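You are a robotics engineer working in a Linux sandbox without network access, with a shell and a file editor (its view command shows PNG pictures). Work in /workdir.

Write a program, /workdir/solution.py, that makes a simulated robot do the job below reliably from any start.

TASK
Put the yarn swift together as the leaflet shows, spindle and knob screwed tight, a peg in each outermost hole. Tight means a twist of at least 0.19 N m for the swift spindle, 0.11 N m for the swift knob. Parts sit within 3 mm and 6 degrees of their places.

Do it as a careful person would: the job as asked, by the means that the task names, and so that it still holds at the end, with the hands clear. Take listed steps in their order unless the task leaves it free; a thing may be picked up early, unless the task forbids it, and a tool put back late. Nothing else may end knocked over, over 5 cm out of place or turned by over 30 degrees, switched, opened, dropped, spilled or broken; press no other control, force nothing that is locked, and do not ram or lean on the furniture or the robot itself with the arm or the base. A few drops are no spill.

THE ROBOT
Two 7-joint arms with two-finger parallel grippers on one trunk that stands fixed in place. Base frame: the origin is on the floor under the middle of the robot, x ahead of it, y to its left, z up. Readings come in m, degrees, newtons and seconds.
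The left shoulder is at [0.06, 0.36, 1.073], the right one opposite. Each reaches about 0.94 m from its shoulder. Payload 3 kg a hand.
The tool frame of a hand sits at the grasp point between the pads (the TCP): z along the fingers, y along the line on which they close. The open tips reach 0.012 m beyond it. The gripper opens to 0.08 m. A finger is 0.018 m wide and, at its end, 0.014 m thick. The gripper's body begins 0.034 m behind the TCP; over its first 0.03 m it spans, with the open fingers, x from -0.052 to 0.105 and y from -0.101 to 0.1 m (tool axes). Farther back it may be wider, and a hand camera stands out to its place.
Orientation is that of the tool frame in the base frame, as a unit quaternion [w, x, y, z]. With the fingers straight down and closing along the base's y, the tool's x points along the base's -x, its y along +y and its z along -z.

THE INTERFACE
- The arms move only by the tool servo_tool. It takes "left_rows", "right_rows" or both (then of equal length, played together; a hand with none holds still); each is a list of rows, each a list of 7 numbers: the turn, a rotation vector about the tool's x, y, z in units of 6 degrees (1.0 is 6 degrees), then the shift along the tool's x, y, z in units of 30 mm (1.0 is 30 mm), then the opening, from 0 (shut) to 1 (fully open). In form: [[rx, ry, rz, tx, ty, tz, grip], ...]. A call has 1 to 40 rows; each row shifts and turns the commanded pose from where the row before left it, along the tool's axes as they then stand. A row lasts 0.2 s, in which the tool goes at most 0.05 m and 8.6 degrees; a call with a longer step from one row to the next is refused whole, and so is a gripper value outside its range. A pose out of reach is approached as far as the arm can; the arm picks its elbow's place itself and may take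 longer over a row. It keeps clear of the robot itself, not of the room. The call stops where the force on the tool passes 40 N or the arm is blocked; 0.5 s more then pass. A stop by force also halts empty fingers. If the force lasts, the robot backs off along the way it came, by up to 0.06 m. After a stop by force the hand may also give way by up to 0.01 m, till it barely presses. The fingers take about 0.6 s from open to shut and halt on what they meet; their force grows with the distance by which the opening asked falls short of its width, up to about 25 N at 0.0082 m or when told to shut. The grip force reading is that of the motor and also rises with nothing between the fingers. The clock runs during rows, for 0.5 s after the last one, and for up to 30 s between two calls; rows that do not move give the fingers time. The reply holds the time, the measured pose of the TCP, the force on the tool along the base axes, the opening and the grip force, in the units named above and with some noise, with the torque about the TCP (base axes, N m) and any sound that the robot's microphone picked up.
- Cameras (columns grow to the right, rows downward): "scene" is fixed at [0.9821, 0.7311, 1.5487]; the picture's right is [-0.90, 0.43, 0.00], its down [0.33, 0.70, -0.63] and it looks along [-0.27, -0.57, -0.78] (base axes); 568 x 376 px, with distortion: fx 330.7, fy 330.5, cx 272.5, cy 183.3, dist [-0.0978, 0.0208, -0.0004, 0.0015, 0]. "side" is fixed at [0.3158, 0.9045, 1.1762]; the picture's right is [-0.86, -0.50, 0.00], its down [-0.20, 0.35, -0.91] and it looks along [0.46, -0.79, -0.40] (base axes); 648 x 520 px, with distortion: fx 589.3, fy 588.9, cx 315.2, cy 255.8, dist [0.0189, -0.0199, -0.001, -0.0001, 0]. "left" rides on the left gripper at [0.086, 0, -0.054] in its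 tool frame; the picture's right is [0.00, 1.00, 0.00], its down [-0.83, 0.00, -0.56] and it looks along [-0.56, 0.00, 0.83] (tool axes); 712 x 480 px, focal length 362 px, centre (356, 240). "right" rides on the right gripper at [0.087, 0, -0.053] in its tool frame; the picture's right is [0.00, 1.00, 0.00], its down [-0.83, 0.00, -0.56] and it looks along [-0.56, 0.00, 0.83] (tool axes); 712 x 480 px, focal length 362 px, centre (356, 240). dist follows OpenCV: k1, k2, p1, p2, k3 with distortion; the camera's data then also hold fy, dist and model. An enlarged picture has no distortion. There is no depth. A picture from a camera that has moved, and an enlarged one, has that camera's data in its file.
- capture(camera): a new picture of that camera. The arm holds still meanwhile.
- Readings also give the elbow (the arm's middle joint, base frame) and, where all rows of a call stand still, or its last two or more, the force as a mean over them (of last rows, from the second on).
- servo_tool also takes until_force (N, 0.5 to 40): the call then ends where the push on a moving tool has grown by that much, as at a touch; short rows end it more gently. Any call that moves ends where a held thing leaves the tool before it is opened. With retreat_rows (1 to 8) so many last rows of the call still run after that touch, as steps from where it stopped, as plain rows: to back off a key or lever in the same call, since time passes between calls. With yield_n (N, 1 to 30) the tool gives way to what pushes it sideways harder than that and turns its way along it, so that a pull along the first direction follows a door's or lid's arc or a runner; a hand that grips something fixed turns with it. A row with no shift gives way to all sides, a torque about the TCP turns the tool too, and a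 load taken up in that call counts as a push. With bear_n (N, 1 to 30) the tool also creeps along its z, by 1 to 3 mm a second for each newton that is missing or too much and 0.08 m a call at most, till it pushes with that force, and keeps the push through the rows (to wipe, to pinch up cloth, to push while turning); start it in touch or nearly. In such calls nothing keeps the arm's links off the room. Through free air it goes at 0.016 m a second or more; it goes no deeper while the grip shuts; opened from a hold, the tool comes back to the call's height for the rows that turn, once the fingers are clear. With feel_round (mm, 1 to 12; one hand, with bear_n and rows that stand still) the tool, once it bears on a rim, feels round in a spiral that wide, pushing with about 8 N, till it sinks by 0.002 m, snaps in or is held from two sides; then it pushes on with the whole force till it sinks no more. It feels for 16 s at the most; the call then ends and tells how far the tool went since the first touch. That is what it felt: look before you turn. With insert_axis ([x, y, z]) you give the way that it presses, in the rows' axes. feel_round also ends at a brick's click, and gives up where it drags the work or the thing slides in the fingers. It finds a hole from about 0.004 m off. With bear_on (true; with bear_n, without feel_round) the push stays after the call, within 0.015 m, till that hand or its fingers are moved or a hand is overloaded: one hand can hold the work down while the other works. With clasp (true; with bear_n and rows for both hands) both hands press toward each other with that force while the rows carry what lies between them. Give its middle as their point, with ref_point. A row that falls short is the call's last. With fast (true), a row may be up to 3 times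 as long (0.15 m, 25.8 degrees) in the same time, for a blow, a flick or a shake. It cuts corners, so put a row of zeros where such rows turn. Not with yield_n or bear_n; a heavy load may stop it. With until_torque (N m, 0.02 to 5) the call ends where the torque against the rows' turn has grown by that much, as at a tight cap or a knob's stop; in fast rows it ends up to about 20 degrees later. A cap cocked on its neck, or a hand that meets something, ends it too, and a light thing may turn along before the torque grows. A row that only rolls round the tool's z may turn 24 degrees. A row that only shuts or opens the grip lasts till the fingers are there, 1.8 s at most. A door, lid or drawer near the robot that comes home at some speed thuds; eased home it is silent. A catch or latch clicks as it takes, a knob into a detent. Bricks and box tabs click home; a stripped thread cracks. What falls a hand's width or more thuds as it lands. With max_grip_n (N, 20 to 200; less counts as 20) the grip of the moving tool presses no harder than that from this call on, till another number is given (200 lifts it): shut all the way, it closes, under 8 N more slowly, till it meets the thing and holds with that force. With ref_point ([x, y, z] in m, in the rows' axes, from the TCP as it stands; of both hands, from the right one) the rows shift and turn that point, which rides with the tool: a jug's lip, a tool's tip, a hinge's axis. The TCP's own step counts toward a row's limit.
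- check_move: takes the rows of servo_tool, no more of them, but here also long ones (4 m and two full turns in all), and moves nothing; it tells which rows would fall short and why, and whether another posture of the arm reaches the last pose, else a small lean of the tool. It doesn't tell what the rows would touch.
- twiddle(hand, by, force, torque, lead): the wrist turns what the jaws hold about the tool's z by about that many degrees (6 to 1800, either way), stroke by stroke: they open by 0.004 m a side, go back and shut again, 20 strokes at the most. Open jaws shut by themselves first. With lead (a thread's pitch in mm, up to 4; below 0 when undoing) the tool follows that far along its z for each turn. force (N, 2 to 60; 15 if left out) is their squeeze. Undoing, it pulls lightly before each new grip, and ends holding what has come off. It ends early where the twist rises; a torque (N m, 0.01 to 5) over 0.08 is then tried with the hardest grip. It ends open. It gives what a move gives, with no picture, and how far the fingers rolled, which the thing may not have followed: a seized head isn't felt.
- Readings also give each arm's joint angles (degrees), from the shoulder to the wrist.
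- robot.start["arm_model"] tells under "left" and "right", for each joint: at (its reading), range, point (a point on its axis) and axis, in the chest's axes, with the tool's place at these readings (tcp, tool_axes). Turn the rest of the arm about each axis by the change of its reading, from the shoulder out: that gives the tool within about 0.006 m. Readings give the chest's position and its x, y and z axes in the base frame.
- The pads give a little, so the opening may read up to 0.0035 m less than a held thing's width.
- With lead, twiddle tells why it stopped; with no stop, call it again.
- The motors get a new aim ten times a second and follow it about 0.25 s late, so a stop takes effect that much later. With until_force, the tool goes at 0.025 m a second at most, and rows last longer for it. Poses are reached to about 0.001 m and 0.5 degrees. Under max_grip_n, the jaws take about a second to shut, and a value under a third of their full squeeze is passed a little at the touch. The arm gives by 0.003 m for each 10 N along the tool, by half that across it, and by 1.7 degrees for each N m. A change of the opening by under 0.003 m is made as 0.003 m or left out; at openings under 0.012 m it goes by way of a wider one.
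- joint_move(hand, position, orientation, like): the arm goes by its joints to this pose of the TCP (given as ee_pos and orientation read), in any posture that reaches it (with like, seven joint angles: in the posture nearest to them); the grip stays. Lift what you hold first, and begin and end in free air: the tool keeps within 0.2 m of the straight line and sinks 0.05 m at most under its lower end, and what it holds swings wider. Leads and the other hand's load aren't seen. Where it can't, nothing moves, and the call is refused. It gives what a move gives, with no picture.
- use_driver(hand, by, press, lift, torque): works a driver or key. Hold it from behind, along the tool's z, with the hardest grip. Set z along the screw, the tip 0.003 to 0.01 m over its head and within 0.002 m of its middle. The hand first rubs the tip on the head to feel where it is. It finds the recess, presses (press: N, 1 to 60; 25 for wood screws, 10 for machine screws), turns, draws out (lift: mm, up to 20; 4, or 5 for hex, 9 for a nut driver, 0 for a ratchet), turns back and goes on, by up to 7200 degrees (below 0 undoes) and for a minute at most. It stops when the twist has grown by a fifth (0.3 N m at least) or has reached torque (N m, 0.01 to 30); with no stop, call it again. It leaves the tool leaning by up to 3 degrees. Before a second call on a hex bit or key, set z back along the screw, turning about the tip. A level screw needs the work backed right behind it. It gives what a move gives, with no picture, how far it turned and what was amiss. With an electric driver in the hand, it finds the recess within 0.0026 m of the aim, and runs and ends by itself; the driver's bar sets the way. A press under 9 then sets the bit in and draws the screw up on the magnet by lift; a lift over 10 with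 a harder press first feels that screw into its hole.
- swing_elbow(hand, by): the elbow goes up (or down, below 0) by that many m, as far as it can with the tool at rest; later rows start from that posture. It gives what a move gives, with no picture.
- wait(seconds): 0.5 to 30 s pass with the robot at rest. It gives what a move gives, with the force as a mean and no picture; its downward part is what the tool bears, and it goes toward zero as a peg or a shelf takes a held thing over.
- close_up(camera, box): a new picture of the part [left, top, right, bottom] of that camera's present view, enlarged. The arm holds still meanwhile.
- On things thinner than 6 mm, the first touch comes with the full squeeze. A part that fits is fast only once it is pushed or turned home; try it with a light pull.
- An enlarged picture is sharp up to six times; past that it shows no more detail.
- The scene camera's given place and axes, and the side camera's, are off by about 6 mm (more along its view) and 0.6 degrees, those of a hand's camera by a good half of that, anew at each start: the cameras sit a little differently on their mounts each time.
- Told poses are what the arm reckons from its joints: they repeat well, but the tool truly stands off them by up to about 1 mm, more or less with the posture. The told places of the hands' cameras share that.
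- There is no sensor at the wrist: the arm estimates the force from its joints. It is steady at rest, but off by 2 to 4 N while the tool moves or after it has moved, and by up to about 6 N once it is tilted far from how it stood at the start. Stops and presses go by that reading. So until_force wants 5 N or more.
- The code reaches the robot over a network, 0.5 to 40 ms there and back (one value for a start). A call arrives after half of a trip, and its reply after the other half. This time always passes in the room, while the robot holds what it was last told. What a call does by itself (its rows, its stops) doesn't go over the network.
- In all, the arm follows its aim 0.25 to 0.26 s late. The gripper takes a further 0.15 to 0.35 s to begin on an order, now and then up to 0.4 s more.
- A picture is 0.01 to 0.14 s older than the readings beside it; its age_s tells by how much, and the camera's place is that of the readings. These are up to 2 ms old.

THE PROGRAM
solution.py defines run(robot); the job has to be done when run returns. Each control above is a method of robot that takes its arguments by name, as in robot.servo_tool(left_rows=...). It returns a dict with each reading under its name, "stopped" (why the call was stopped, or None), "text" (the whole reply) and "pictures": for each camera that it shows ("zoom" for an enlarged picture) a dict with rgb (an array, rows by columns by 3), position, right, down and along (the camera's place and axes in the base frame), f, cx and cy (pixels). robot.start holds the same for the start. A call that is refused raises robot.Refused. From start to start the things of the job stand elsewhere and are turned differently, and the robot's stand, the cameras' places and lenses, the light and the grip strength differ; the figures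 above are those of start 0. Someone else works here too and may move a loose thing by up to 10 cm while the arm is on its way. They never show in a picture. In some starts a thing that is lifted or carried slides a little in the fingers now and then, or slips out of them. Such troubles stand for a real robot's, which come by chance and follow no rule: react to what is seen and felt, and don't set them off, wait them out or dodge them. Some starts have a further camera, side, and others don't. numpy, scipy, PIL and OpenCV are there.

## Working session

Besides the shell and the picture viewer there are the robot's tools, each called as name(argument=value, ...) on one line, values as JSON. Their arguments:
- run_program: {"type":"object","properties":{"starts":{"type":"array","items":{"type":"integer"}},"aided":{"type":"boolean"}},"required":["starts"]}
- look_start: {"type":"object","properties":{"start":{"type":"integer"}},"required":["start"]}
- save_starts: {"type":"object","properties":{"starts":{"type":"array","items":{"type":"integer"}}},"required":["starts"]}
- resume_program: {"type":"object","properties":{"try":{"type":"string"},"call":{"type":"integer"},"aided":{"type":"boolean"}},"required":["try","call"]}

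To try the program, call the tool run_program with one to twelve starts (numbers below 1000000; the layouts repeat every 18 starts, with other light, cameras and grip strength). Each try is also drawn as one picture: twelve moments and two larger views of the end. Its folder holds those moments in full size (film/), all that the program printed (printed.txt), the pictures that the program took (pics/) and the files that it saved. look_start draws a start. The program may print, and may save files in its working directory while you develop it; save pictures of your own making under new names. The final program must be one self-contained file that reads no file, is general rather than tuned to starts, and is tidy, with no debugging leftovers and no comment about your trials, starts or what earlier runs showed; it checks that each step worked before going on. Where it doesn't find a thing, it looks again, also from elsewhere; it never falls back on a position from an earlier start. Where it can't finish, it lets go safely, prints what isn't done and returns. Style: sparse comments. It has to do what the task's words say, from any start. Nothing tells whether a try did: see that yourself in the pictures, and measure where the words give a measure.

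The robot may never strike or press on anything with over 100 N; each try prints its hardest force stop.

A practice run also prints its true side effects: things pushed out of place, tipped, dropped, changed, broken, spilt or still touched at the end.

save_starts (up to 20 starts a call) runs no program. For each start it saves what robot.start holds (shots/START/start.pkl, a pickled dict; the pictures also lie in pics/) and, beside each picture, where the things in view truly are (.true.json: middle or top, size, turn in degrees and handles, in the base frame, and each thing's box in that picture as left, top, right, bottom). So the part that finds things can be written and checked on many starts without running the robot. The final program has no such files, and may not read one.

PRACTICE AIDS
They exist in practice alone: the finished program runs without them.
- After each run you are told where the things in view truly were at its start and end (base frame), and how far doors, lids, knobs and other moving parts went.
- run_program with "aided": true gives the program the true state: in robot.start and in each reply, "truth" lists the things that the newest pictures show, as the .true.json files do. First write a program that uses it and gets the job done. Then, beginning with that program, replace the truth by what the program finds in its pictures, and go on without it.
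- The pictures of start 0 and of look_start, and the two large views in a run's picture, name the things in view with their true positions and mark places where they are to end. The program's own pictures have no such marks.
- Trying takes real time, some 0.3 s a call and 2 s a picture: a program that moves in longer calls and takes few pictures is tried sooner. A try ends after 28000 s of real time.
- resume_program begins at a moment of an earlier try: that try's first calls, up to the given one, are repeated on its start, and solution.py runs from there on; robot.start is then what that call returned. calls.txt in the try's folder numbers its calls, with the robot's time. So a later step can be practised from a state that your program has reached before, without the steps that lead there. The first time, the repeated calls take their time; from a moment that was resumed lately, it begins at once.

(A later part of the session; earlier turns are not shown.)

View /workdir/view/s.png

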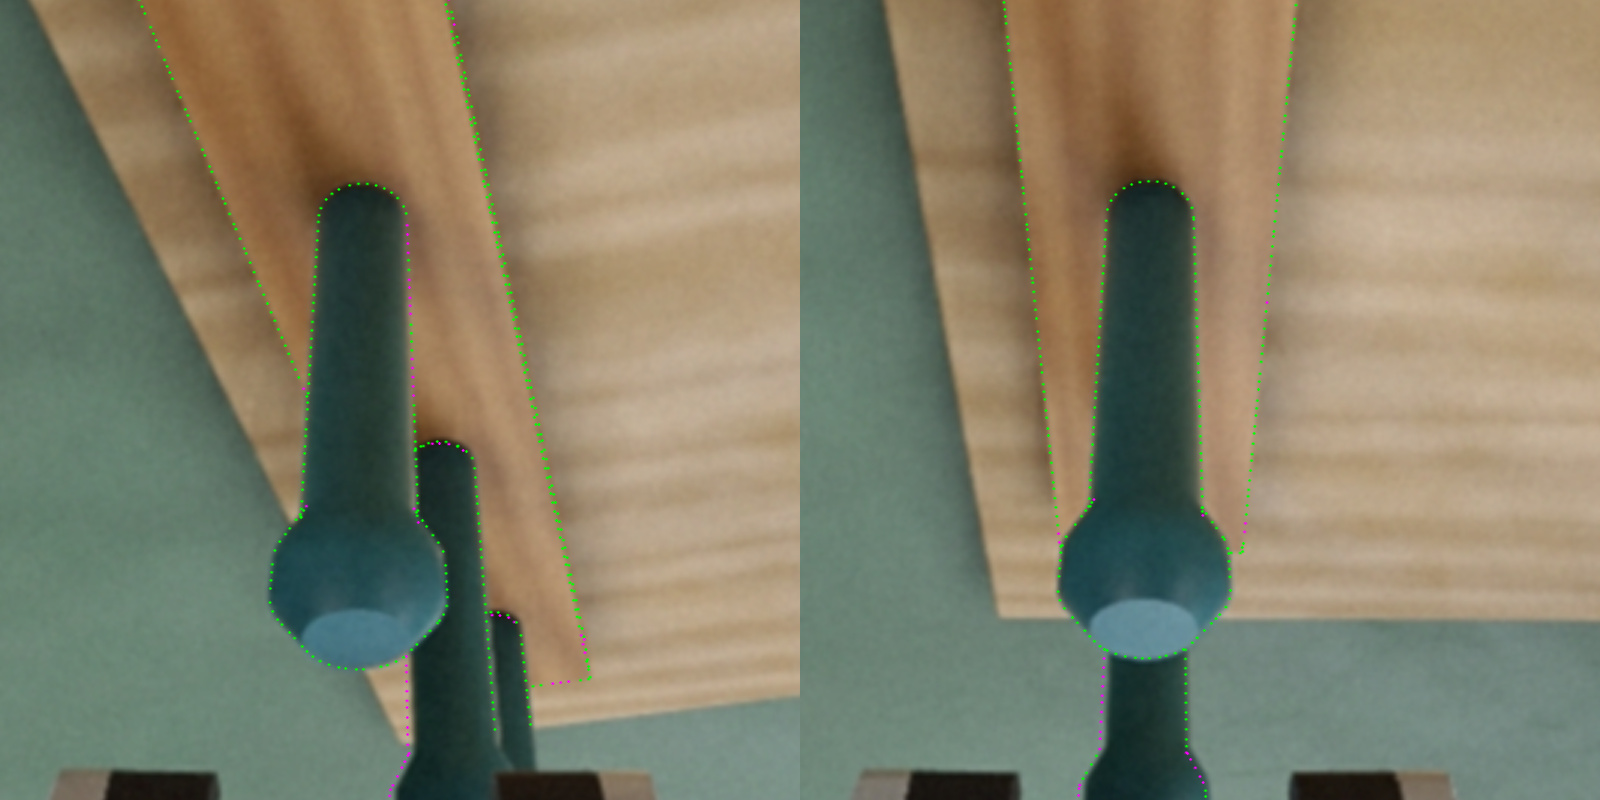

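```bash
cd /workdir; ls; wc -l dev/src/*; cat dev/build.sh; cat dev/src/a_geom.py
```

```text
__pycache__
dev
pics
runs
shots
solution.py
start0
view
  269 dev/src/a_geom.py
  240 dev/src/b_see.py
  190 dev/src/b_see2.py
  169 dev/src/c_arm.py
   90 dev/src/d_plan.py
  239 dev/src/e_scene.py
  563 dev/src/f_job.py
 1760 total
cd /workdir; cat dev/src/[a-y]_*.py > solution.py
if [ "$1" != clean ]; then cat dev/wrap.py "$@" >> solution.py; fi
python3 -m py_compile solution.py
"""Assembles the table yarn swift: look, plan a grasp, place, check, and try again where needed."""
import itertools
from collections import Counter, namedtuple
from contextlib import contextmanager, suppress

import cv2
import numpy as np
from scipy.spatial.transform import Rotation

MM = 0.001
X, Y, Z = np.eye(3)
SIGNS = np.array(list(itertools.product((-1, 1), repeat=3)))
TABLE, TOP = 0.72, 0.729  # heights of the table and of the board on it


class Trouble(Exception):
    """A step went wrong in a way that a new attempt may put right."""


# ---------------------------------------------------------------- poses

def pose(R=np.eye(3), p=(0, 0, 0)):
    T = np.eye(4)
    T[:3, :3], T[:3, 3] = R, p
    return T


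def shift(x=0.0, y=0.0, z=0.0):
    return pose(p=(x, y, z))


def turn(axis, degrees):
    return pose(Rotation.from_rotvec(unit(axis) * np.radians(degrees)).as_matrix())


def twist(xi):
    return pose(Rotation.from_rotvec(xi[3:]).as_matrix(), xi[:3])


def about(point, T):
    return shift(*point) @ T @ shift(*-np.asarray(point))


def unit(v):
    v = np.asarray(v, float)
    return v / (np.linalg.norm(v, axis=-1, keepdims=True) + 1e-12)


def carry(T, points):
    return points @ T[:3, :3].T + T[:3, 3]


def heading(T):
    return np.degrees(np.arctan2(T[1, 0], T[0, 0]))


def lean(T):
    return np.degrees(np.arccos(np.clip(T[2, 2], -1, 1)))


def wrap(degrees, period=360):
    return (degrees + period / 2) % period - period / 2


def swing(a, b):
    """The shortest rotation that takes direction a to direction b."""
    axis = np.cross(a, b)
    angle = np.degrees(np.arctan2(np.linalg.norm(axis), a @ b))
    return turn(axis if np.linalg.norm(axis) > 1e-9 else Y, angle)


def flat(x, y, z, degrees=0.0):
    return shift(x, y, z) @ turn(Z, degrees)


inv, norm = np.linalg.inv, np.linalg.norm
DOWN = turn(Y, 180)


# ---------------------------------------------------------------- shapes (given in mm)

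def span(x0, x1, y0, y1, z0, z1):
    """A box as (pose of its middle, half sizes)."""
    lo, hi = np.array([x0, y0, z0]) * MM, np.array([x1, y1, z1]) * MM
    return shift(*(lo + hi) / 2), np.abs(hi - lo) / 2


def line(a, b):
    a, b = np.array(a) * MM, np.array(b) * MM
    n = max(2, int(norm(b - a) / MM))
    t = (np.arange(n)[:, None] + 0.5) / n
    return a + t * (b - a), np.tile((b - a) / n, (n, 1))


def circle(x, z, r, y=0):
    n = max(40, int(6.3 * r))
    a = np.arange(n) * 2 * np.pi / n
    c, s = np.cos(a), np.sin(a)
    return (np.column_stack([x + r * c, y + r * s, z + 0 * a]) * MM,
            np.column_stack([-s, c, 0 * a]) * (2 * np.pi * r * MM / n))


def prism(outline, y0, y1):
    """The edges of an x-z outline drawn out along y."""
    edges = []
    for (xa, za), (xb, zb) in zip(outline, outline[1:] + outline[:1]):
        edges += [line((xa, y, za), (xb, y, zb)) for y in (y0, y1)]
        edges.append(line((xa, y0, za), (xa, y1, za)))
    return edges


class Shape:
    """Boxes and a turned profile, with the edges that a camera can see of them.

    The profile runs upward as (radius, height, sides); sunk lowers what hides, so that bevels stay in view."""

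    def __init__(self, boxes=(), edges=(), profile=(), creases=True, sunk=0, rounding=0):
        self.profile, self.creases = np.array(profile, float).reshape(-1, 3) * [MM, MM, 1], creases
        self.sunk, self.rounding = sunk * MM, rounding * MM
        self.boxes, self.bulk = list(boxes), list(boxes)
        self.points, self.steps = (np.vstack([e[i] for e in edges] + [np.zeros((0, 3))]) for i in (0, 1))
        for (r0, z0, _), (r1, z1, _) in zip(profile, profile[1:]):
            r = max(r0, r1)
            if z1 - z0 > 2.5 and r > 11:
                T, half = span(-r, r, -0.42 * r, 0.42 * r, z0, z1)
                self.bulk += [(turn(Z, a) @ T, half) for a in (0, 45, 90, 135)]
            elif z1 - z0 > 2.5:
                self.bulk.append(span(-r, r, -r, r, z0, z1))
        self.corners = np.vstack([carry(T, SIGNS * half) for T, half in self.bulk])
        if len(profile):
            a = np.arange(0, 2 * np.pi, np.pi / 6)
            self.corners = np.vstack([np.column_stack([r * np.cos(a), r * np.sin(a), z + 0 * a]) for r, z, _ in self.profile])

    def edges(self, eye):
        if len(self.profile) == 0:
            side = np.sign(self.points) * (np.abs(self.points) > self.corners.max(0) - 1e-6)
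            side *= np.abs(side).sum(1, keepdims=True) == 2
            limb = unit(np.cross(self.steps, eye - self.points))
            facing = (limb * side).sum(1, keepdims=True)
            outward = np.where(np.abs(facing) > 1, limb * np.sign(facing), unit(side))
            return self.points + self.rounding * (outward - side), self.steps
        r, z, sides = self.profile.T[..., None]
        a = np.arange(48) * np.pi / 24
        r = r * np.cos(np.pi / sides) / np.cos((a + np.pi / sides) % (2 * np.pi / sides) - np.pi / sides)
        mesh = np.stack([r * np.cos(a), r * np.sin(a), z + 0 * a], -1)
        ahead = np.roll(mesh, -1, 1)
        normals = np.cross(ahead[:-1] - mesh[1:], ahead[1:] - mesh[:-1])
        facing = (normals * (eye - mesh[:-1])).sum(-1) > 0
        rim = facing[:-1] | facing[1:] if self.creases else facing[:-1] ^ facing[1:]
        limb = (facing ^ np.roll(facing, 1, 1)) & (np.diff(z, axis=0) > 0)
        start, end = np.vstack([mesh[1:-1][rim], mesh[:-1][limb]]), np.vstack([ahead[1:-1][rim], mesh[1:][limb]])
        count = np.ceil(norm(end - start, axis=1) / (0.6 * MM)).astype(int)
        steps = np.repeat((end - start) / count[:, None], count, 0)
        place = np.arange(count.sum()) - np.repeat(np.cumsum(count) - count, count) + 0.5
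        return np.vstack([self.points, np.repeat(start, count, 0) + steps * place[:, None]]), np.vstack([self.steps, steps])

    def hides(self, points, eye, skin):
        """Which of the points (in the shape's axes) it hides from the eye, when grown by skin."""
        ray = eye - points
        ray = np.where(np.abs(ray) < 1e-9, 1e-9, ray)
        hidden = np.zeros(len(points), bool)
        for T, half in self.boxes:
            half = half + skin - 0.3 * self.rounding
            lo, hi = T[:3, 3] - half, T[:3, 3] + half - self.sunk * Z
            a, b = (lo - points) / ray, (hi - points) / ray
            hidden |= np.maximum(np.minimum(a, b).max(1), 0) < np.minimum(np.maximum(a, b).min(1), 1)
        square, cross = (ray[:, :2] ** 2).sum(1), (ray[:, :2] * points[:, :2]).sum(1)
        for (r0, z0, sides), (r1, z1, _) in zip(self.profile, self.profile[1:]):
            if z1 - z0 > 2 * MM:
                r = min(r0, r1) * np.cos(np.pi / sides) + skin
                room = cross ** 2 - square * ((points[:, :2] ** 2).sum(1) - r ** 2)
                root = np.sqrt(np.maximum(room, 0))
                a, b = (z0 - skin - points[:, 2]) / ray[:, 2], (z1 + skin - points[:, 2]) / ray[:, 2]
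                enter = np.maximum(np.maximum((-cross - root) / square, np.minimum(a, b)), 0)
                hidden |= (room > 0) & (enter < np.minimum(np.minimum((root - cross) / square, np.maximum(a, b)), 1))
        return hidden


def bar(length, width, height, up, circles, sunk=0):
    """A bar with a halving notch in its middle, opening up (1) or down (-1)."""
    l, w, h, n, floor = length / 2, width / 2, up * height / 2, width / 2 + 0.4, -0.4 * up
    outline = [(-l, -h), (l, -h), (l, h), (n + 1.1, h), (n, floor), (-n, floor), (-n - 1.1, h), (-l, h)]
    boxes = [span(-l, l, -w, w, -h, floor), span(-l, -n - 1, -w, w, -h, h), span(n + 1, l, -w, w, -h, h)]
    return Shape(boxes, prism(outline, -w, w) + [circle(*c) for c in circles], sunk=sunk, rounding=0.9)


def slab(length, width, z0, z1, circles=()):
    l, w = length / 2, width / 2
    edges = prism([(-l, z0), (l, z0), (l, z1), (-l, z1)], -w, w) + [circle(*c) for c in circles]
    return Shape([span(-l, l, -w, w, z0, z1)], edges)


def turned(*points, faceted=(), **options):
    """A turned shape from (radius, height) pairs; those radii that are in faceted have twelve sides."""
    points = [(0, points[0][1]), *points, (0, points[-1][1])]
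    return Shape(profile=[(r, z, 12 if r in faceted else 48) for r, z in points], **options)


PEG_HOLES = [(s * x, z, r) for s in (-1, 1) for x in (90, 125, 160) for z, r in ((9, 6.3), (8, 5.3))]
SOCKETS = (-120, -60, 0, 60, 120)
SHAPES = {
    'base': bar(260, 40, 22, 1, [(0, -0.4, 5.9), (0, -0.4, 3.1)]),
    'foot': bar(260, 40, 22, -1, [(0, 11, 4.1)]),
    'lower arm': bar(360, 32, 18, 1, PEG_HOLES + [(0, -0.4, 4.6)], 0.8),
    'upper arm': bar(360, 32, 18, -1, PEG_HOLES + [(0, 9, 4.6)], 0.8),
    'spindle': turned((2, -38.4), (3, -37.3), (3, -21.9), (13, -20.9), (13, -8.9), (3.95, -7.9), (3.95, 30.2), (3, 31.3),
                      (3, 36.75), (2, 38.3), faceted=(13,)),
    'ring': turned((18, -10), (18, 10), edges=[circle(0, z, 4.5) for z in (-10, 10)]),
    'knob': turned((10, -11), (15, -7), (15, 6), (10, 11), faceted=(10, 15)),
    'peg': turned((4, -45), (5, -44), (5, -31.7), (7, -31.7), (7, 29.1), (9.92, 35.2), (9.92, 40.2), (6.2, 45), creases=False),
    'board': slab(390, 740, -9, 0),
    'rack': slab(300, 40, 0, 12, [(x, 12, 5.5) for x in SOCKETS]),
    'pads': Shape([span(0, 0, 0, 0, 99, 99)], [line(np.multiply(a, (1, s, 1)), np.multiply(b, (1, s, 1))) for s in (-1, 1) for a, b in (
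        ((8, 42, 10.15), (8, 52, 10.15)), ((8.8, 41, -5.5), (8.8, 48, -5.5)), ((-8.8, 41, -5.5), (-8.8, 46, -5.5)),
        ((-8.8, 40, -5), (-8.8, 40, 0)), ((8.8, 49.25, -5), (8.8, 49.25, 7)), ((8.8, 54.2, -5), (8.8, 54.2, 7)))]),
}


def along_bar(length, y, z):
    return np.array([(s * x, k * y, z) for s in (-1, 1) for k in (-1, 1) for x in range(30, length // 2, 10)]) * MM


COLOURS = {  # each kind's colour, and points that show it
    'base': ('walnut', along_bar(260, 10, 8)), 'foot': ('walnut', along_bar(260, 10, 8)),
    'lower arm': ('beech', along_bar(360, 10, 8)), 'upper arm': ('beech', along_bar(360, 10, 8)),
    'ring': ('walnut', circle(0, 5, 11)[0][::4]), 'knob': ('red', circle(0, 4, 7)[0][::4]),
    'spindle': ('brass', circle(0, -14.9, 9)[0][::4]), 'peg': ('teal', line((0, 0, -28), (0, 0, 42))[0][::4]),
}
BARS = ('base', 'foot', 'lower arm', 'upper arm')
TWINS = {'base': 'foot', 'foot': 'base', 'lower arm': 'upper arm', 'upper arm': 'lower arm'}
COLLAR = np.array([0, 0, -14.9]) * MM


class Part:
    def __init__(self, kind, T=None):
        self.kind, self.shape, self.T = kind, SHAPES[kind], T
        self.lay = T  # where it last lay

    @property
    def p(self):
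        return self.T[:3, 3]


def put(parts, poses):
    for part, T in zip(parts, poses):
        part.T = T


def fingers(opening):
    w, boxes = opening / MM / 2, []
    for s in (-1, 1):
        boxes += [span(-9, 9, s * w, s * (w + 14), -6, 12), span(-10, 10, s * w, s * (w + 20), -18, -6),
                  span(-10.5, 10.5, s * w, s * (w + 27), -34, -18)]
    return boxes


CAMERA = np.array([0.086, 0, -0.054])
PALM = [span(-19, 19, -102, 102, -46, -32), span(-22, 22, -103, 103, -66, -46), span(-28, 28, -103, 103, -105, -66),
        span(-54, -28, -20, 20, -90, -48), (shift(0.093, 0, -0.064) @ turn(Y, -34), np.full(3, 0.013)),
        (shift(0.058, 0, -0.082) @ turn(Y, -25), np.array([0.032, 0.007, 0.006])), span(-48, 48, -48, 48, -250, -100)]
SIGHT = [(shift(0.047, 0, -0.06) @ turn(Y, -38), np.array([0.008, 0.012, 0.05]))]  # from a hovering camera to the grasp


def placed(boxes, T):
    return [(T @ B, half) for B, half in boxes]


def bulk(parts):
    return [box for part in parts if part.T is not None for box in placed(part.shape.bulk, part.T)]
```

```bash
cd /workdir; cat dev/src/f_job.py
```

```text
# ---------------------------------------------------------------- the job

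STROKE = 255  # degrees that the wrist turns in one go: an odd number of half facets
RECEIVE = turn(X, -60) @ turn(Z, -90) @ DOWN


class Job:
    def __init__(self, robot):
        self.left, self.right = self.arms = Arm(robot, 'left'), Arm(robot, 'right')
        self.scene, self.surveys, self.calibrated = Scene(self.arms), 0, set()
        self.move = None  # the one that is being made

    # ---- moving about

    def travel(self, arm, goal, opening=None, alone=True):
        """Goes to the pose over all that is in the way, as low as is safe."""
        for other in self.arms:
            if alone and other is not arm:
                self.park(other)
        arm.lift_elbow()
        boxes = fingers(max(arm.opening, opening or 0)) + PALM
        for droop in (-7, 7) if arm.load else ():
            boxes += placed(arm.load.shape.bulk, turn(Y, droop) @ arm.held)
        for z in np.arange(min(arm.T[2, 3], goal[2, 3]), TOP + 0.36, 0.012):
            a, b = (shift(z=max(0, z - T[2, 3])) @ T for T in (arm.T, goal))
            way = np.array(arm.path(a, b, 0.025 if arm.load else 0.04))
            if self.scene.board.T is None:
                if z > TOP + 0.25:
                    break
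            elif min(gaps(way, boxes, self.scene.obstacles(arm.load)).min(), lowest(way, boxes).min() - TOP) > 0.016:
                break
        if opening is not None:
            arm.grip = min(1.0, opening / 0.08)
        stopped = arm.follow(arm.path(arm.T, a, 0.025) + list(way) + arm.path(b, goal, 0.025))
        if not stopped and arm.off(goal) > 3 * MM:
            stopped = arm.go(goal)
        if stopped or arm.off(goal) > 6 * MM:
            if not arm.load and not arm.rise(max(0, TOP + 0.25 - arm.T[2, 3])) and arm.T[2, 3] > TOP + 0.22:
                arm.unwind()
            raise Trouble(f'the {arm.side} hand did not get where it was to go')

    def park(self, arm):
        if arm.off(arm.rest) > 0.03:
            self.travel(arm, arm.rest, alone=False)
        if np.abs(arm.joints[[2, 4]]).max() > 0.6:
            arm.unwind()

    def descend(self, arm, goal):
        """Brings the open hand down round a part."""
        arm.go(shift(z=0.03) @ goal, 0.02)
        for height in (0.008, 0):
            if arm.go(shift(z=height) @ goal, 0.004, until_force=8) and arm.off(goal) > 2 * MM:
                raise Trouble('the fingers met something on their way down')

    def survey(self):
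        """Looks at the whole board with both hands; each time from somewhat other places."""
        views, (dx, dy) = [], [(0, 0), (0.04, 0.04), (0.02, -0.04), (0.07, 0)][self.surveys % 4]
        self.surveys += 1
        for arm, (y0, y1) in zip(self.arms, ((0.33, 0.46), (-0.03, -0.19))):
            for stop in (flat(0.61 + dx, y0 + dy, 1.06) @ turn(Y, 4 + 140 * dx), flat(0.73 - dx, y1 + dy, 1.02, -90 * arm.sign)):
                self.travel(arm, stop @ DOWN, 0.08)
                arm.jaws(0.08)
                views += arm.look()
                if calibrate(views[-1]) > 0.7:
                    self.calibrated.add(arm)
        if len(self.calibrated) < 2:
            raise Trouble('a hand camera does not show the fingers clearly')
        self.scene.take_in(views)
        return views

    # ---- planning

    def meeting(self):
        """The left hand's pose when it takes the spindle over."""
        return shift(*self.scene.board.p + (-0.12, -0.07, 0.145)) @ RECEIVE

    def stroke_start(self, arm, T):
        """The upright pose at T's place, with the pads on T's facets, from which the wrist can turn a whole stroke."""
        roll = arm.mid_roll(shift(*T[:3, 3]) @ DOWN) + STROKE / 2
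        return shift(*T[:3, 3]) @ turn(Z, roll + wrap(heading(T) - roll, 30)) @ DOWN

    def seat_table(self, arm, part, seats):
        """Like table, for the part's seats. Threaded parts need an upright hand, or else the other hand."""
        scene, grips, obstacles = self.scene, GRIPS[part.kind], self.scene.obstacles(part)
        if part.kind not in THREAD:
            cost, poses = scene.table(arm, 'peg hole' if part.kind == 'peg' else part.kind, seats, grips, obstacles)
            return cost + [grip.blindness() if part.kind in BARS else 0 for grip in grips], poses
        cost, poses = np.full((1, len(grips)), np.inf), np.zeros((1, len(grips), 4, 4))
        for i, grip in enumerate(grips):
            if grip.tilt == 0:
                poses[0, i] = self.stroke_start(arm, seats[0] @ grip.T)
                cost[0, i] = arm.strain(poses[0, i])[0] + grip.cost
            elif part.kind == 'spindle' and arm is self.right and grip.width == COLLAR_GRIP.width:
                spindle = self.meeting() @ inv(SHAFT.T)
                T = min((spindle @ turn(Z, a) @ grip.T for a in (0, 180)), key=lambda T: T[2, 2])
                taker = placed(fingers(SHAFT.open) + PALM, self.meeting())
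                room = gaps(T[None], fingers(grip.open) + PALM, taker + obstacles)[0]
                poses[0, i], cost[0, i] = T, arm.strain(T)[0] + 4 * (1 - room / 0.03) ** 2 if room > 3 * MM else np.inf
        return cost, poses

    def route(self, part, seats, aside=False):
        """The first move on the best way to a seat. Where needed (or with aside) the way leads over free places."""
        scene, grips = self.scene, GRIPS[part.kind]
        rows = [[scene.table(arm, part.kind, [part.T], grips, scene.obstacles(part)) for arm in self.arms],
                [self.seat_table(arm, part, seats) for arm in self.arms]]
        direct = min((here[0] + there[0]).min() for here, there in zip(*rows))
        places = scene.free_places(part) if aside or direct > 16 else []
        if places:
            later = scene.ghosts('foot', 'lower arm', 'upper arm') if part.kind == 'knob' else scene.ghosts('foot')
            obstacles = scene.obstacles(part) + bulk([p for p in later if p.kind != part.kind])
            rows.append([scene.table(arm, part.kind, places, grips, obstacles) for arm in self.arms])
        cost, poses = (np.concatenate([np.concatenate([t[i] for t in row], 1) for row in rows]) for i in (0, 1))
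        left = np.r_[np.inf, np.zeros(len(seats)), np.full(len(places), np.inf)]
        for _ in range(2):
            left[1:] = np.minimum(left, 6 + (cost + (cost + left[:, None]).min(0)).min(1))[1:]
        if aside:
            left[1:1 + len(seats)] = np.inf
        total = cost[0] + cost + left[:, None]
        goal, i = np.unravel_index(total.argmin(), total.shape)
        return Move(total[goal, i], self.arms[i // len(grips)], grips[i % len(grips)], poses[0, i], poses[goal, i],
                    goal <= len(seats))

    def hindrance(self, part):
        """A loose part that keeps the hand off this one, lies where it is to go, or couldn't be taken once it is there."""
        scene = self.scene
        others = [p for p in scene.loose if p is not part and p.T is not None]
        if np.isinf(scene.reach(part, scene.obstacles(part))):
            for other in (p for p in others if p.p[2] < TOP + 0.03):
                if scene.reach(part, scene.obstacles(part, other)) + scene.reach(other, scene.obstacles(other)) < 20:
                    return other
        ghosts = bulk({'foot': scene.ghosts('foot'), 'lower arm': scene.ghosts('lower arm', 'upper arm')}.get(part.kind, []))
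        for other in others if ghosts else ():
            if gaps(other.T[None], other.shape.bulk, ghosts)[0] < 8 * MM:
                return other
            near = other.kind not in BARS and norm(other.p - scene.base.p) < 0.3
            if near and scene.reach(other, scene.obstacles(other, part) + ghosts) > 8:
                return other
        return None

    # ---- taking and placing

    def fetch(self, part, seats, aside=False):
        """Picks the part up and returns the move that it is held for."""
        scene, looks = self.scene, 0
        while True:
            self.move = move = self.route(part, seats, aside)
            if np.isinf(move.cost):
                self.make_room(part)
                raise Trouble(f'there is no way to take the {part.kind}')
            arm, hover = move.arm, shift(z=LIFT) @ move.pick
            if looks and arm.off(hover) < 0.012:
                break
            self.travel(arm, hover, move.grip.open)
            views, looks = arm.look(), looks + 1
            core = carry(part.T, COLOURS[part.kind][1])
            hidden = part.kind not in BARS and views[0].open_to(core, scene.parts(part)).mean() < 0.5
            if looks > 4 or not hidden and relocate(part, views, scene.parts()) < 0.55:
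                raise Trouble(f'the {part.kind} is not where it was')
            part.lay = part.T
        self.descend(arm, move.pick)
        arm.clamp(move.grip.width)
        x, _, z = (inv(arm.T) @ move.pick)[:3, 3]
        arm.load, arm.held, arm.grasp, arm.taken = part, shift(x, 0, z) @ inv(move.grip.T), move.grip, arm.T
        arm.rise(0.025)
        return move

    def make_room(self, part):
        """Gets the swift out of the way of a part that can't be taken, or else pushes the part aside."""
        scene, swift, best = self.scene, self.scene.stand + self.scene.rotor, (np.inf,)
        dx = scene.home[0] + 0.025 * np.sign(scene.base.p[0] - part.p[0]) - scene.base.p[0]
        moves = [(a, STILL) for a in (0, 22, -22, 45, -45) if scene.rotor or not a]
        for slide in (np.array([dx, s * dy]) for s in (-1, 1) for dy in (0.04, 0.09, 0.14, 0.19)):
            way = np.array([shift(*k * slide) for k in (0.2, 0.4, 0.6, 0.8, 1)])
            if gaps(way, bulk(swift), bulk(scene.parts(*swift))).min() > MM and abs(scene.base.p[1] + slide[1] - scene.home[1]) < 0.21:
                moves.append((0, slide))
        for degrees, slide in moves:
            with scene.suppose(degrees, slide):
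                crowding = 60 - 300 * gaps(part.T[None], part.shape.bulk, bulk(swift), 0.1)[0]
                cost = min(scene.reach(part, scene.obstacles(part)), crowding) + 30 * norm(slide) + 5 * bool(degrees or slide.any())
            best = min(best, (cost, degrees, slide), key=lambda b: b[0])
        if best[1] or best[2].any():
            self.shove(*best[1:])
        else:
            self.rake(part)

    def rake(self, part):
        """Pushes the part toward the open and toward the robot, with the fingers shut."""
        scene, corners, starts, pushes, merits = self.scene, carry(part.T, part.shape.corners), [], [], []
        obstacles = scene.obstacles(part) + bulk([scene.board] * int(overhang(scene.board, part.p) > 0))
        low, high = corners[:, 2].min(), corners[:, 2].max()
        if part.kind in BARS:
            end, (along, across) = part.shape.corners[:, 0].max() - 0.02, part.T[:3, :2].T
            aims = [(part.p + k * end * along, s * across) for s in (-1, 1) for k in np.linspace(-1.05, 1.05, 9)]
            aims += [(part.p - s * end * along, s * along) for s in (-1, 1)]
        else:
            thick = 0.7 * corners[corners[:, 2] > high - MM].mean(0) + 0.3 * part.p
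            aims = [(thick, turn(Z, a)[:3, 0]) for a in range(0, 360, 20)]
        for aim, way in aims:
            way, toward = unit(way * (1, 1, 0)), unit(scene.board.p - (0.08, 0, 0) - part.p)
            room = gaps(np.array([shift(*d * way) @ part.T for d in (0, 0.015, 0.03, 0.045)]), part.shape.bulk, obstacles)
            if room[1] < room[0] - 3 * MM and room[3] < 0.02 or part.p[0] + 0.05 * way[0] > max(0.8, part.p[0] + 0.015):
                continue
            merit = 100 * room.sum() + 5 * way @ toward - 30 * norm(aim - part.p)
            hands = np.array([turn(Z, a + np.degrees(np.arctan2(way[1], way[0]))) @ turn(Y, tilt) @ DOWN
                              for a in range(0, 360, 30) for tilt in range(-45, 46, 15)])
            for back, z in itertools.product((0.03, 0.034, 0.038, 0.045), (low + 4 * MM, high - 4.5 * MM)):
                for T, under in zip(hands, lowest(hands, fingers(0))):
                    starts.append(shift(*(aim - back * way - 0.008 * T[:3, 2])[:2], z - under) @ T)
                    pushes.append(shift(*(back + 0.025) * way))
                    merits.append(merit - 200 * (z - low))
        if not starts:
            raise Trouble(f'the {part.kind} is hemmed in')
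        starts, pushes = np.array(starts), np.array(pushes)
        arm, i = self.cheapest(lambda arm: scene.costs(arm, starts, 0, scene.obstacles()) - merits
                               + scene.costs(arm, pushes @ starts, 0, scene.obstacles(part)))
        self.travel(arm, shift(z=LIFT) @ starts[i], 0)
        self.descend(arm, starts[i])
        arm.go(pushes[i] @ starts[i], 0.004, until_force=10)
        arm.rise(LIFT)

    def cheapest(self, costs_for):
        """The arm that has the least of all costs, and the index of that cost."""
        cost = np.array([costs_for(arm) for arm in self.arms])
        side, i = np.unravel_index(cost.argmin(), cost.shape)
        if np.isinf(cost[side, i]):
            raise Trouble('neither hand can get to the work')
        return self.arms[side], i

    def check_load(self, arm, views):
        if self.scene.refit_load(arm, views) < 0.5:
            raise Trouble(f'the {arm.load.kind} is not to be seen between the fingers')

    def lay_down(self, arm, place):
        """Lays the held part down in this pose."""
        part = arm.load
        self.travel(arm, shift(z=0.04) @ place @ inv(arm.held))
        if part.kind not in BARS:
            self.scene.refit_load(arm, arm.look())
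            place = pose((swing(part.T[:3, 2], place[:3, 2]) @ part.T)[:3, :3], place[:3, 3])
        goal = place @ inv(arm.held)
        goal[2, 3] += max(-0.5 * MM, TOP - lowest(goal[None], fingers(arm.grasp.open) + PALM)[0])
        arm.go(shift(z=0.014) @ goal, 0.01)
        arm.go(goal, 0.002, until_force=8)
        arm.release(arm.grasp.open)
        part.T = part.lay = place
        arm.rise(LIFT)

    def put_back(self, arm):
        """Lays the held part down where it came from or on a free place; failing that, with the hand as it took it."""
        scene, part = self.scene, arm.load
        places = np.vstack([alike(part.kind, T) for T in [part.lay] + scene.sockets(part.kind) + scene.free_places(part)])
        cost = scene.costs(arm, places @ inv(arm.held), arm.grasp.open, scene.obstacles(part))
        cost += 15 * norm(places[:, :3, 3] - part.lay[:3, 3], axis=1)
        R = arm.taken @ arm.held
        self.lay_down(arm, places[cost.argmin()] if np.isfinite(cost.min())
                      else pose(R[:3, :3], [*part.lay[:2, 3], rest_height(part.kind, R)]))

    def hand_over(self, move):
        giver, taker, part = self.right, self.left, self.right.load
        self.travel(giver, move.place)
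        self.check_load(giver, giver.look(carry(part.T, part.shape.corners)))
        spindle = self.meeting() @ inv(SHAFT.T)
        goal = pose((swing(part.T[:3, 2], spindle[:3, 2]) @ part.T)[:3, :3], spindle[:3, 3]) @ inv(giver.held)
< truncated lines 266-269 >
...03, alone=False)
        goal = shift(*carry(part.T, SHAFT.T[:3, 3])) @ swing(spindle[:3, 2], part.T[:3, 2]) @ RECEIVE
        taker.go(goal @ shift(z=-0.05))
        for back in (0.01, 0):
            if taker.go(goal @ shift(z=-back), 0.005, until_force=8):
                taker.go(goal @ shift(z=-0.08))
                raise Trouble('the hands met in passing the spindle')
        try:
            taker.clamp(SHAFT.width)
        except Trouble:
            taker.jaws(0.03)
            taker.go(goal @ shift(z=-0.08))
            raise
        giver.release(0.05)
        taker.load, taker.held, taker.grasp, taker.taken = part, inv(SHAFT.T), SHAFT, DOWN
        giver.go(giver.T @ shift(z=-0.07))
        self.park(giver)

    def align(self, arm, seat_shows=True):
        """Looks at the held part and its seat together."""
        scene, part = self.scene, arm.load
        end = part.shape.corners[part.shape.corners[:, 2] < (-0.03 if part.kind == 'peg' else 0.012)]
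        if part.kind in BARS:
            end = SIGNS * (0.025, 0.025, 0.011)
        detail = np.vstack([carry(part.T, end), carry(shift(z=min(ENTRY[part.kind], 0.02)) @ scene.seat_of(part), end)])
        views = arm.look() if part.kind == 'foot' else arm.look(detail)
        self.check_load(arm, views)
        if seat_shows:
            scene.track(views)

    def over_seat(self, arm, height):
        return self.scene.seat_of(arm.load) @ shift(z=height) @ inv(arm.held)

    def sink(self, arm, height, stir):
        """Lowers the held part to this height over its seat; with stir, in circles of that radius."""
        goal = self.over_seat(arm, height)
        for _ in range(2):
            way = arm.path(arm.T, goal, 0.3 * MM if stir else 1.5 * MM)
            radii = stir * np.minimum(1, np.minimum(np.arange(len(way)), np.arange(len(way))[::-1]) / 5)
            way = [shift(r * np.cos(0.9 * i), r * np.sin(0.9 * i)) @ T for i, (r, T) in enumerate(zip(radii, way))]
            if not arm.follow(way, until_force=7 if stir else 5) or arm.T[2, 3] < goal[2, 3] + 3 * MM:
                break

    def mate(self, arm, place):
        """Brings the held part down on its seat, or on the start of its thread."""
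        scene, part = self.scene, arm.load
        entry, end = ENTRY[part.kind], THREAD.get(part.kind, 0)
        beside = 0.05 * np.sign(place[:3, 1] @ (arm.pivots[0] - place[:3, 3])) * (part.kind in BARS)  # a bar hides its seat
        for stir in (0, 1.2 * MM, 1.8 * MM, 1.2 * MM):
            self.travel(arm, shift(z=entry + 0.025) @ place @ shift(y=beside))
            self.align(arm)
            goal = self.over_seat(arm, end)[None]
            room = gaps(goal, fingers(arm.grasp.open - 6 * MM) + PALM, scene.obstacles(part))[0]
            if room < 0 or lowest(goal, fingers(arm.grasp.width) + PALM)[0] < TOP - MM:
                raise Trouble(f'the {part.kind} has turned between the fingers')
            arm.go(self.over_seat(arm, entry + 0.016), 0.015)
            arm.go(self.over_seat(arm, entry + 0.008), 0.004)
            if arm.off(self.over_seat(arm, entry + 0.008)) > 4 * MM:
                raise Trouble(f'the {part.kind} cannot be brought over its place')
            self.align(arm, not beside)
            arm.go(self.over_seat(arm, entry + 0.004), 0.003)
            arm.settle(self.over_seat(arm, entry + 0.002))
            self.sink(arm, end - (0.0015 if end else 0.0005), stir)
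            self.align(arm)
            if scene.seated(part, end + (MM if end else 2 * MM), 4 * (part.kind in BARS)):
                return
            arm.rise(entry + 0.02 - scene.misfit(part)[1])
            scene.arrange()
            place = self.over_seat(arm, 0)
        raise Trouble(f'the {part.kind} does not go into its place')

    def gauge(self, arm, part, degrees=3):
        """Looks where a part that was let go sits on the swift. Returns its height over its seat."""
        scene, height = self.scene, self.scene.misfit(part)[1]
        views = arm.look(carry(part.T, SIGNS * 0.025 if part.kind in BARS else part.shape.corners))
        scene.track(views, 5, degrees)
        seat, facets, best = scene.seat_of(part) @ shift(z=height), 15 * (part.kind in THREAD), (0.0, None)
        sigma = (1, 1, 0.7, 0.5, 0.5, 1) if part.kind in BARS else (1, 1, 1.5, 1.5, 1.5, 1 + facets)
        for turned_ in (0, 10, -10) if facets else (0,):
            part.T = seat @ turn(Z, turned_)
            score = share(best_fit([part], views, scene.parts(), sigma, (2.5, 2.5, 3, 0, 0, 0)))
            best = max(best, (score, part.T), key=lambda b: b[0])
        if best[0] < 0.5:
            raise Trouble(f'the {part.kind} has not stayed on the swift')
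        part.T = part.lay = best[1]
        return scene.misfit(part)[1]

    # ---- screwing

    def twist_on(self, arm, axis, degrees, step, press, **options):
        """Turns the hand clockwise about the upright through axis, pressed down by press.

        Returns how far it turned, and by how much the torque grew."""
        arm.follow([shift(z=-press * k) @ arm.T for k in (0.5, 1, 1)])
        start, torque, angles = arm.T, arm.torque, np.linspace(0, degrees, int(np.ceil(degrees / step)) + 1)[1:]
        arm.follow([shift(z=-a / 360 * MM) @ about(axis, turn(Z, -a)) @ start for a in angles], **options)
        return (heading(start @ inv(arm.T)) + 30) % 360 - 30, arm.torque - torque

    def facet(self, part):
        return heading(inv(self.scene.base.T) @ part.T)

    def screw(self, arm, part, grip):
        """Screws the part down in strokes that stop at a rise of the twist.

        Such a stop backs off a little, so the last stroke is a short one that goes through and fails to turn the part."""
        scene, firm = self.scene, False
        for _ in range(30):
            facet, base = self.facet(part), heading(scene.base.T)
            if not arm.load:
                arm.settle(self.stroke_start(arm, scene.seat_of(part) @ shift(z=scene.misfit(part)[1]) @ grip.T))
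                arm.clamp(grip.width)
            axis = arm.T[:3, 3] + arm.T[:3, 0] * (((part.p if arm.load else scene.base.p) - arm.T[:3, 3]) @ arm.T[:3, 0])
            if firm:
                turned_, torque = self.twist_on(arm, axis, 20, 3, 2.5 * MM)
            else:
                turned_, torque = self.twist_on(arm, axis, STROKE, 7.5, 2 * MM, until_torque=0.25)
            arm.release(grip.open)
            part.T = shift(z=-turned_ / 720 * MM) @ about(part.p, turn(Z, -turned_)) @ part.T
            goal = self.stroke_start(arm, part.T @ grip.T)
            arm.go(shift(*goal[:3, 3]) @ turn(Z, arm.angles(arm.T)[0]) @ DOWN)
            arm.roll(arm.angles(goal)[0] - arm.angles(arm.T)[0])
            down, moved = self.gauge(arm, part, 10) < 1.6 * MM, facet - self.facet(part)
            resisted = part.kind == 'spindle' or torque > 0.15 or wrap(base - heading(scene.base.T)) > 2
            if firm and down and resisted and abs(wrap(moved - 3, 30)) < 6:
                arm.rise(LIFT)
                return
            firm = down and (abs(wrap(moved - turned_, 30)) > 4 or not firm and turned_ < STROKE - 10)
        raise Trouble(f'the {part.kind} does not go down its thread')

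    def tighten(self, part):
        """The smooth shaft slips too soon: holds the base down by the collar and turns that till the fingers slip."""
        scene, press = self.scene, 5 * MM
        for _ in range(10):
            starts = np.array([scene.seat_of(part) @ turn(Z, a) @ COLLAR_GRIP.T for a in range(0, 360, 30)])
            arm, i = self.cheapest(lambda arm: sum(
                scene.costs(arm, about(part.p, turn(Z, -a)) @ starts, COLLAR_GRIP.open, scene.obstacles(part)) for a in (0, 22, 45)))
            seat = scene.seat_of(part)
            self.travel(arm, shift(z=LIFT) @ starts[i], COLLAR_GRIP.open)
            self.gauge(arm, part)
            facet, base = self.facet(part), heading(scene.base.T)
            arm.shunned.append(starts[i])
            start = flat(*scene.seat_of(part)[:3, 3], wrap(heading(part.T) - heading(seat), 30)) @ shift(*-seat[:3, 3]) @ starts[i]
            self.descend(arm, start)
            arm.clamp(COLLAR_GRIP.width)
            turned_ = self.twist_on(arm, part.p, 45, 3, press)[0]
            arm.release(COLLAR_GRIP.open)
            arm.rise(LIFT)
            height = self.gauge(arm, part, 10)
            if abs(wrap(heading(scene.base.T) - base)) > 8:
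                press = min(press + 2 * MM, 9 * MM)
            elif height < 1.5 * MM and turned_ > 35 and abs(wrap(self.facet(part) - facet, 30)) < 6:
                return
        raise Trouble('the spindle does not get tight')

    # ---- moving the swift

    def shove(self, degrees, slide=STILL):
        """Pushes the rotor round, or slides the whole swift, with one of its bars between the fingers."""
        scene = self.scene
        scene.arrange()
        bars, moving = scene.rotor[:2] or scene.stand[:2], scene.rotor + scene.stand * (not degrees)
        width = np.ptp(bars[0].shape.corners[:, 1])
        grips = [Grip(width / MM, s * x, 6, tilt) for s in (-1, 1) for x in (60, 80, 100) for tilt in (0, -15, 15)]
        starts, opening = np.array([T @ grip.T for b in bars for T in alike(b.kind, b.T) for grip in grips]), grips[0].open
        crowded = np.where(gaps(starts, fingers(opening) + PALM, scene.obstacles(*bars)) > 4 * MM, 0, np.inf)

        def way(angle):
            steps = np.linspace(0, 1, int(abs(angle) / 3 + norm(slide) / 0.006) + 2)
            return [shift(*k * slide) @ about(scene.base.p, turn(Z, k * angle)) for k in steps]

        arm, i = self.cheapest(lambda arm: crowded + sum(
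            scene.costs(arm, T @ starts, opening, scene.obstacles(*moving)) for T in way(degrees)[::5] + way(degrees)[-1:]))
        held, aim = inv(bars[0].T) @ starts[i], scene.spin() + degrees
        self.travel(arm, shift(z=LIFT) @ starts[i], opening)
        scene.track(arm.look())
        start = bars[0].T @ held
        self.descend(arm, start)
        arm.jaws(width + 3 * MM if degrees else 0)
        arm.follow([T @ start for T in way(wrap(aim - scene.spin()) if degrees else 0)])
        scene.displace(wrap(arm.angles(arm.T)[0] - arm.angles(start)[0]), STILL if degrees else (arm.T - start)[:2, 3])
        arm.jaws(opening)
        arm.rise(LIFT)
        scene.track(arm.look(), 8, 8)
        scene.arrange()

    def offer_hole(self, peg):
        """Turns the rotor by quarters while that brings a free hole into much easier reach."""
        for _ in range(2):
            options = []
            for degrees in (0, -90, 90, -180, 180):
                with self.scene.suppose(degrees):
                    options.append((self.route(peg, self.scene.seats('peg')).cost + abs(degrees) / 18, abs(degrees), degrees))
                if options[0][0] < 7:
                    break
            if not min(options)[2]:
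                break
            self.shove(np.clip(min(options)[2], -90, 90))

    # ---- the steps

    def step(self):
        """Does the next thing that is to be done, and checks it."""
        scene = self.scene
        scene.arrange()
        kind = scene.loose[0].kind
        known = [p for p in scene.loose if p.kind == kind and p.T is not None]
        if not known:
            raise Trouble(f'the {kind} was not found')
        part = min(known, key=lambda p: (not scene.seated(p), lean(p.T) > 20, p.p[0]))
        if scene.seated(part, THREAD.get(kind, 0)):
            arm, grip = self.left, GRIPS[kind][0]
            if kind in THREAD:
                self.travel(arm, shift(z=LIFT) @ self.stroke_start(arm, part.T @ grip.T), grip.open)
                self.gauge(arm, part)
                self.descend(arm, self.stroke_start(arm, part.T @ grip.T))
        else:
            if kind == 'peg':
                self.offer_hole(part)
            seats, other = scene.seats(kind), self.hindrance(part)
            move = self.fetch(other, scene.seats(other.kind) or [other.T], True) if other else self.fetch(part, seats)
            arm, grip, place = move.arm, move.grip, move.place
            if not move.seat:
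                self.lay_down(arm, place @ inv(grip.T))
                return
            if kind == 'spindle' and grip is not SHAFT:
                self.hand_over(move)
                arm, grip, place = self.left, SHAFT, self.stroke_start(self.left, seats[0] @ SHAFT.T)
            self.mate(arm, place)
            if kind not in THREAD:
                arm.release(grip.open)
                part.T = scene.seat_of(part)
                arm.rise(LIFT)
                self.gauge(arm, part)
                if not scene.seated(part):
                    raise Trouble(f'the {kind} is not down in its place')
        if kind in THREAD:
            self.screw(arm, part, grip)
        if kind == 'spindle':
            self.tighten(part)
        scene.add(part)
        self.move, self.left.shunned, self.right.shunned = None, [], []

    def finish(self):
        """Turns the rotor in line with the feet, as the leaflet shows it, and looks whether all pegs still stand."""
        scene = self.scene
        if norm(scene.home - scene.base.p[:2]) > 0.035:
            self.shove(0, scene.home - scene.base.p[:2])
        for _ in range(4):
            if abs(wrap(scene.spin(), 180)) > 2:
                self.shove(-wrap(scene.spin(), 180))
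        views = self.survey()
        for peg in scene.rotor[2:]:
            if recognise(Part('peg', peg.T), views, scene.parts(peg), 3) < 0.4:
                scene.rotor.remove(peg)
                scene.loose.append(peg)
        if scene.loose or abs(wrap(scene.spin(), 180)) > 4:
            raise Trouble('the swift is not as the leaflet shows it')

    def let_go(self):
        """Frees both hands without dropping anything."""
        if self.move:
            self.move.arm.shunned += [self.move.pick, self.move.place]
            self.move = None
        for arm in self.arms:
            if arm.load:
                self.put_back(arm)
            elif arm.T[2, 3] < TOP + 0.2:
                arm.jaws(min(0.08, arm.opening + 0.012))
                arm.rise(LIFT)


def run(robot):
    job, failures, lost, done = Job(robot), Counter(), True, False
    while not done and failures[len(job.scene.loose)] < 8:
        try:
            if lost:
                job.let_go()
                job.survey()
                lost = False
            if job.scene.loose:
                job.step()
            else:
                job.finish()
                done = True
        except (Trouble, robot.Refused) as trouble:
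            print(f'Trying again: {trouble}.')
            failures[len(job.scene.loose)] += 1
            lost = True
    with suppress(Trouble, robot.Refused):
        job.let_go()
    for arm in job.arms:
        with suppress(Trouble, robot.Refused):
            job.park(arm)
    if not done:
        print('Not done:', ', '.join(part.kind for part in job.scene.loose) or 'turning the rotor in line with the feet')
```

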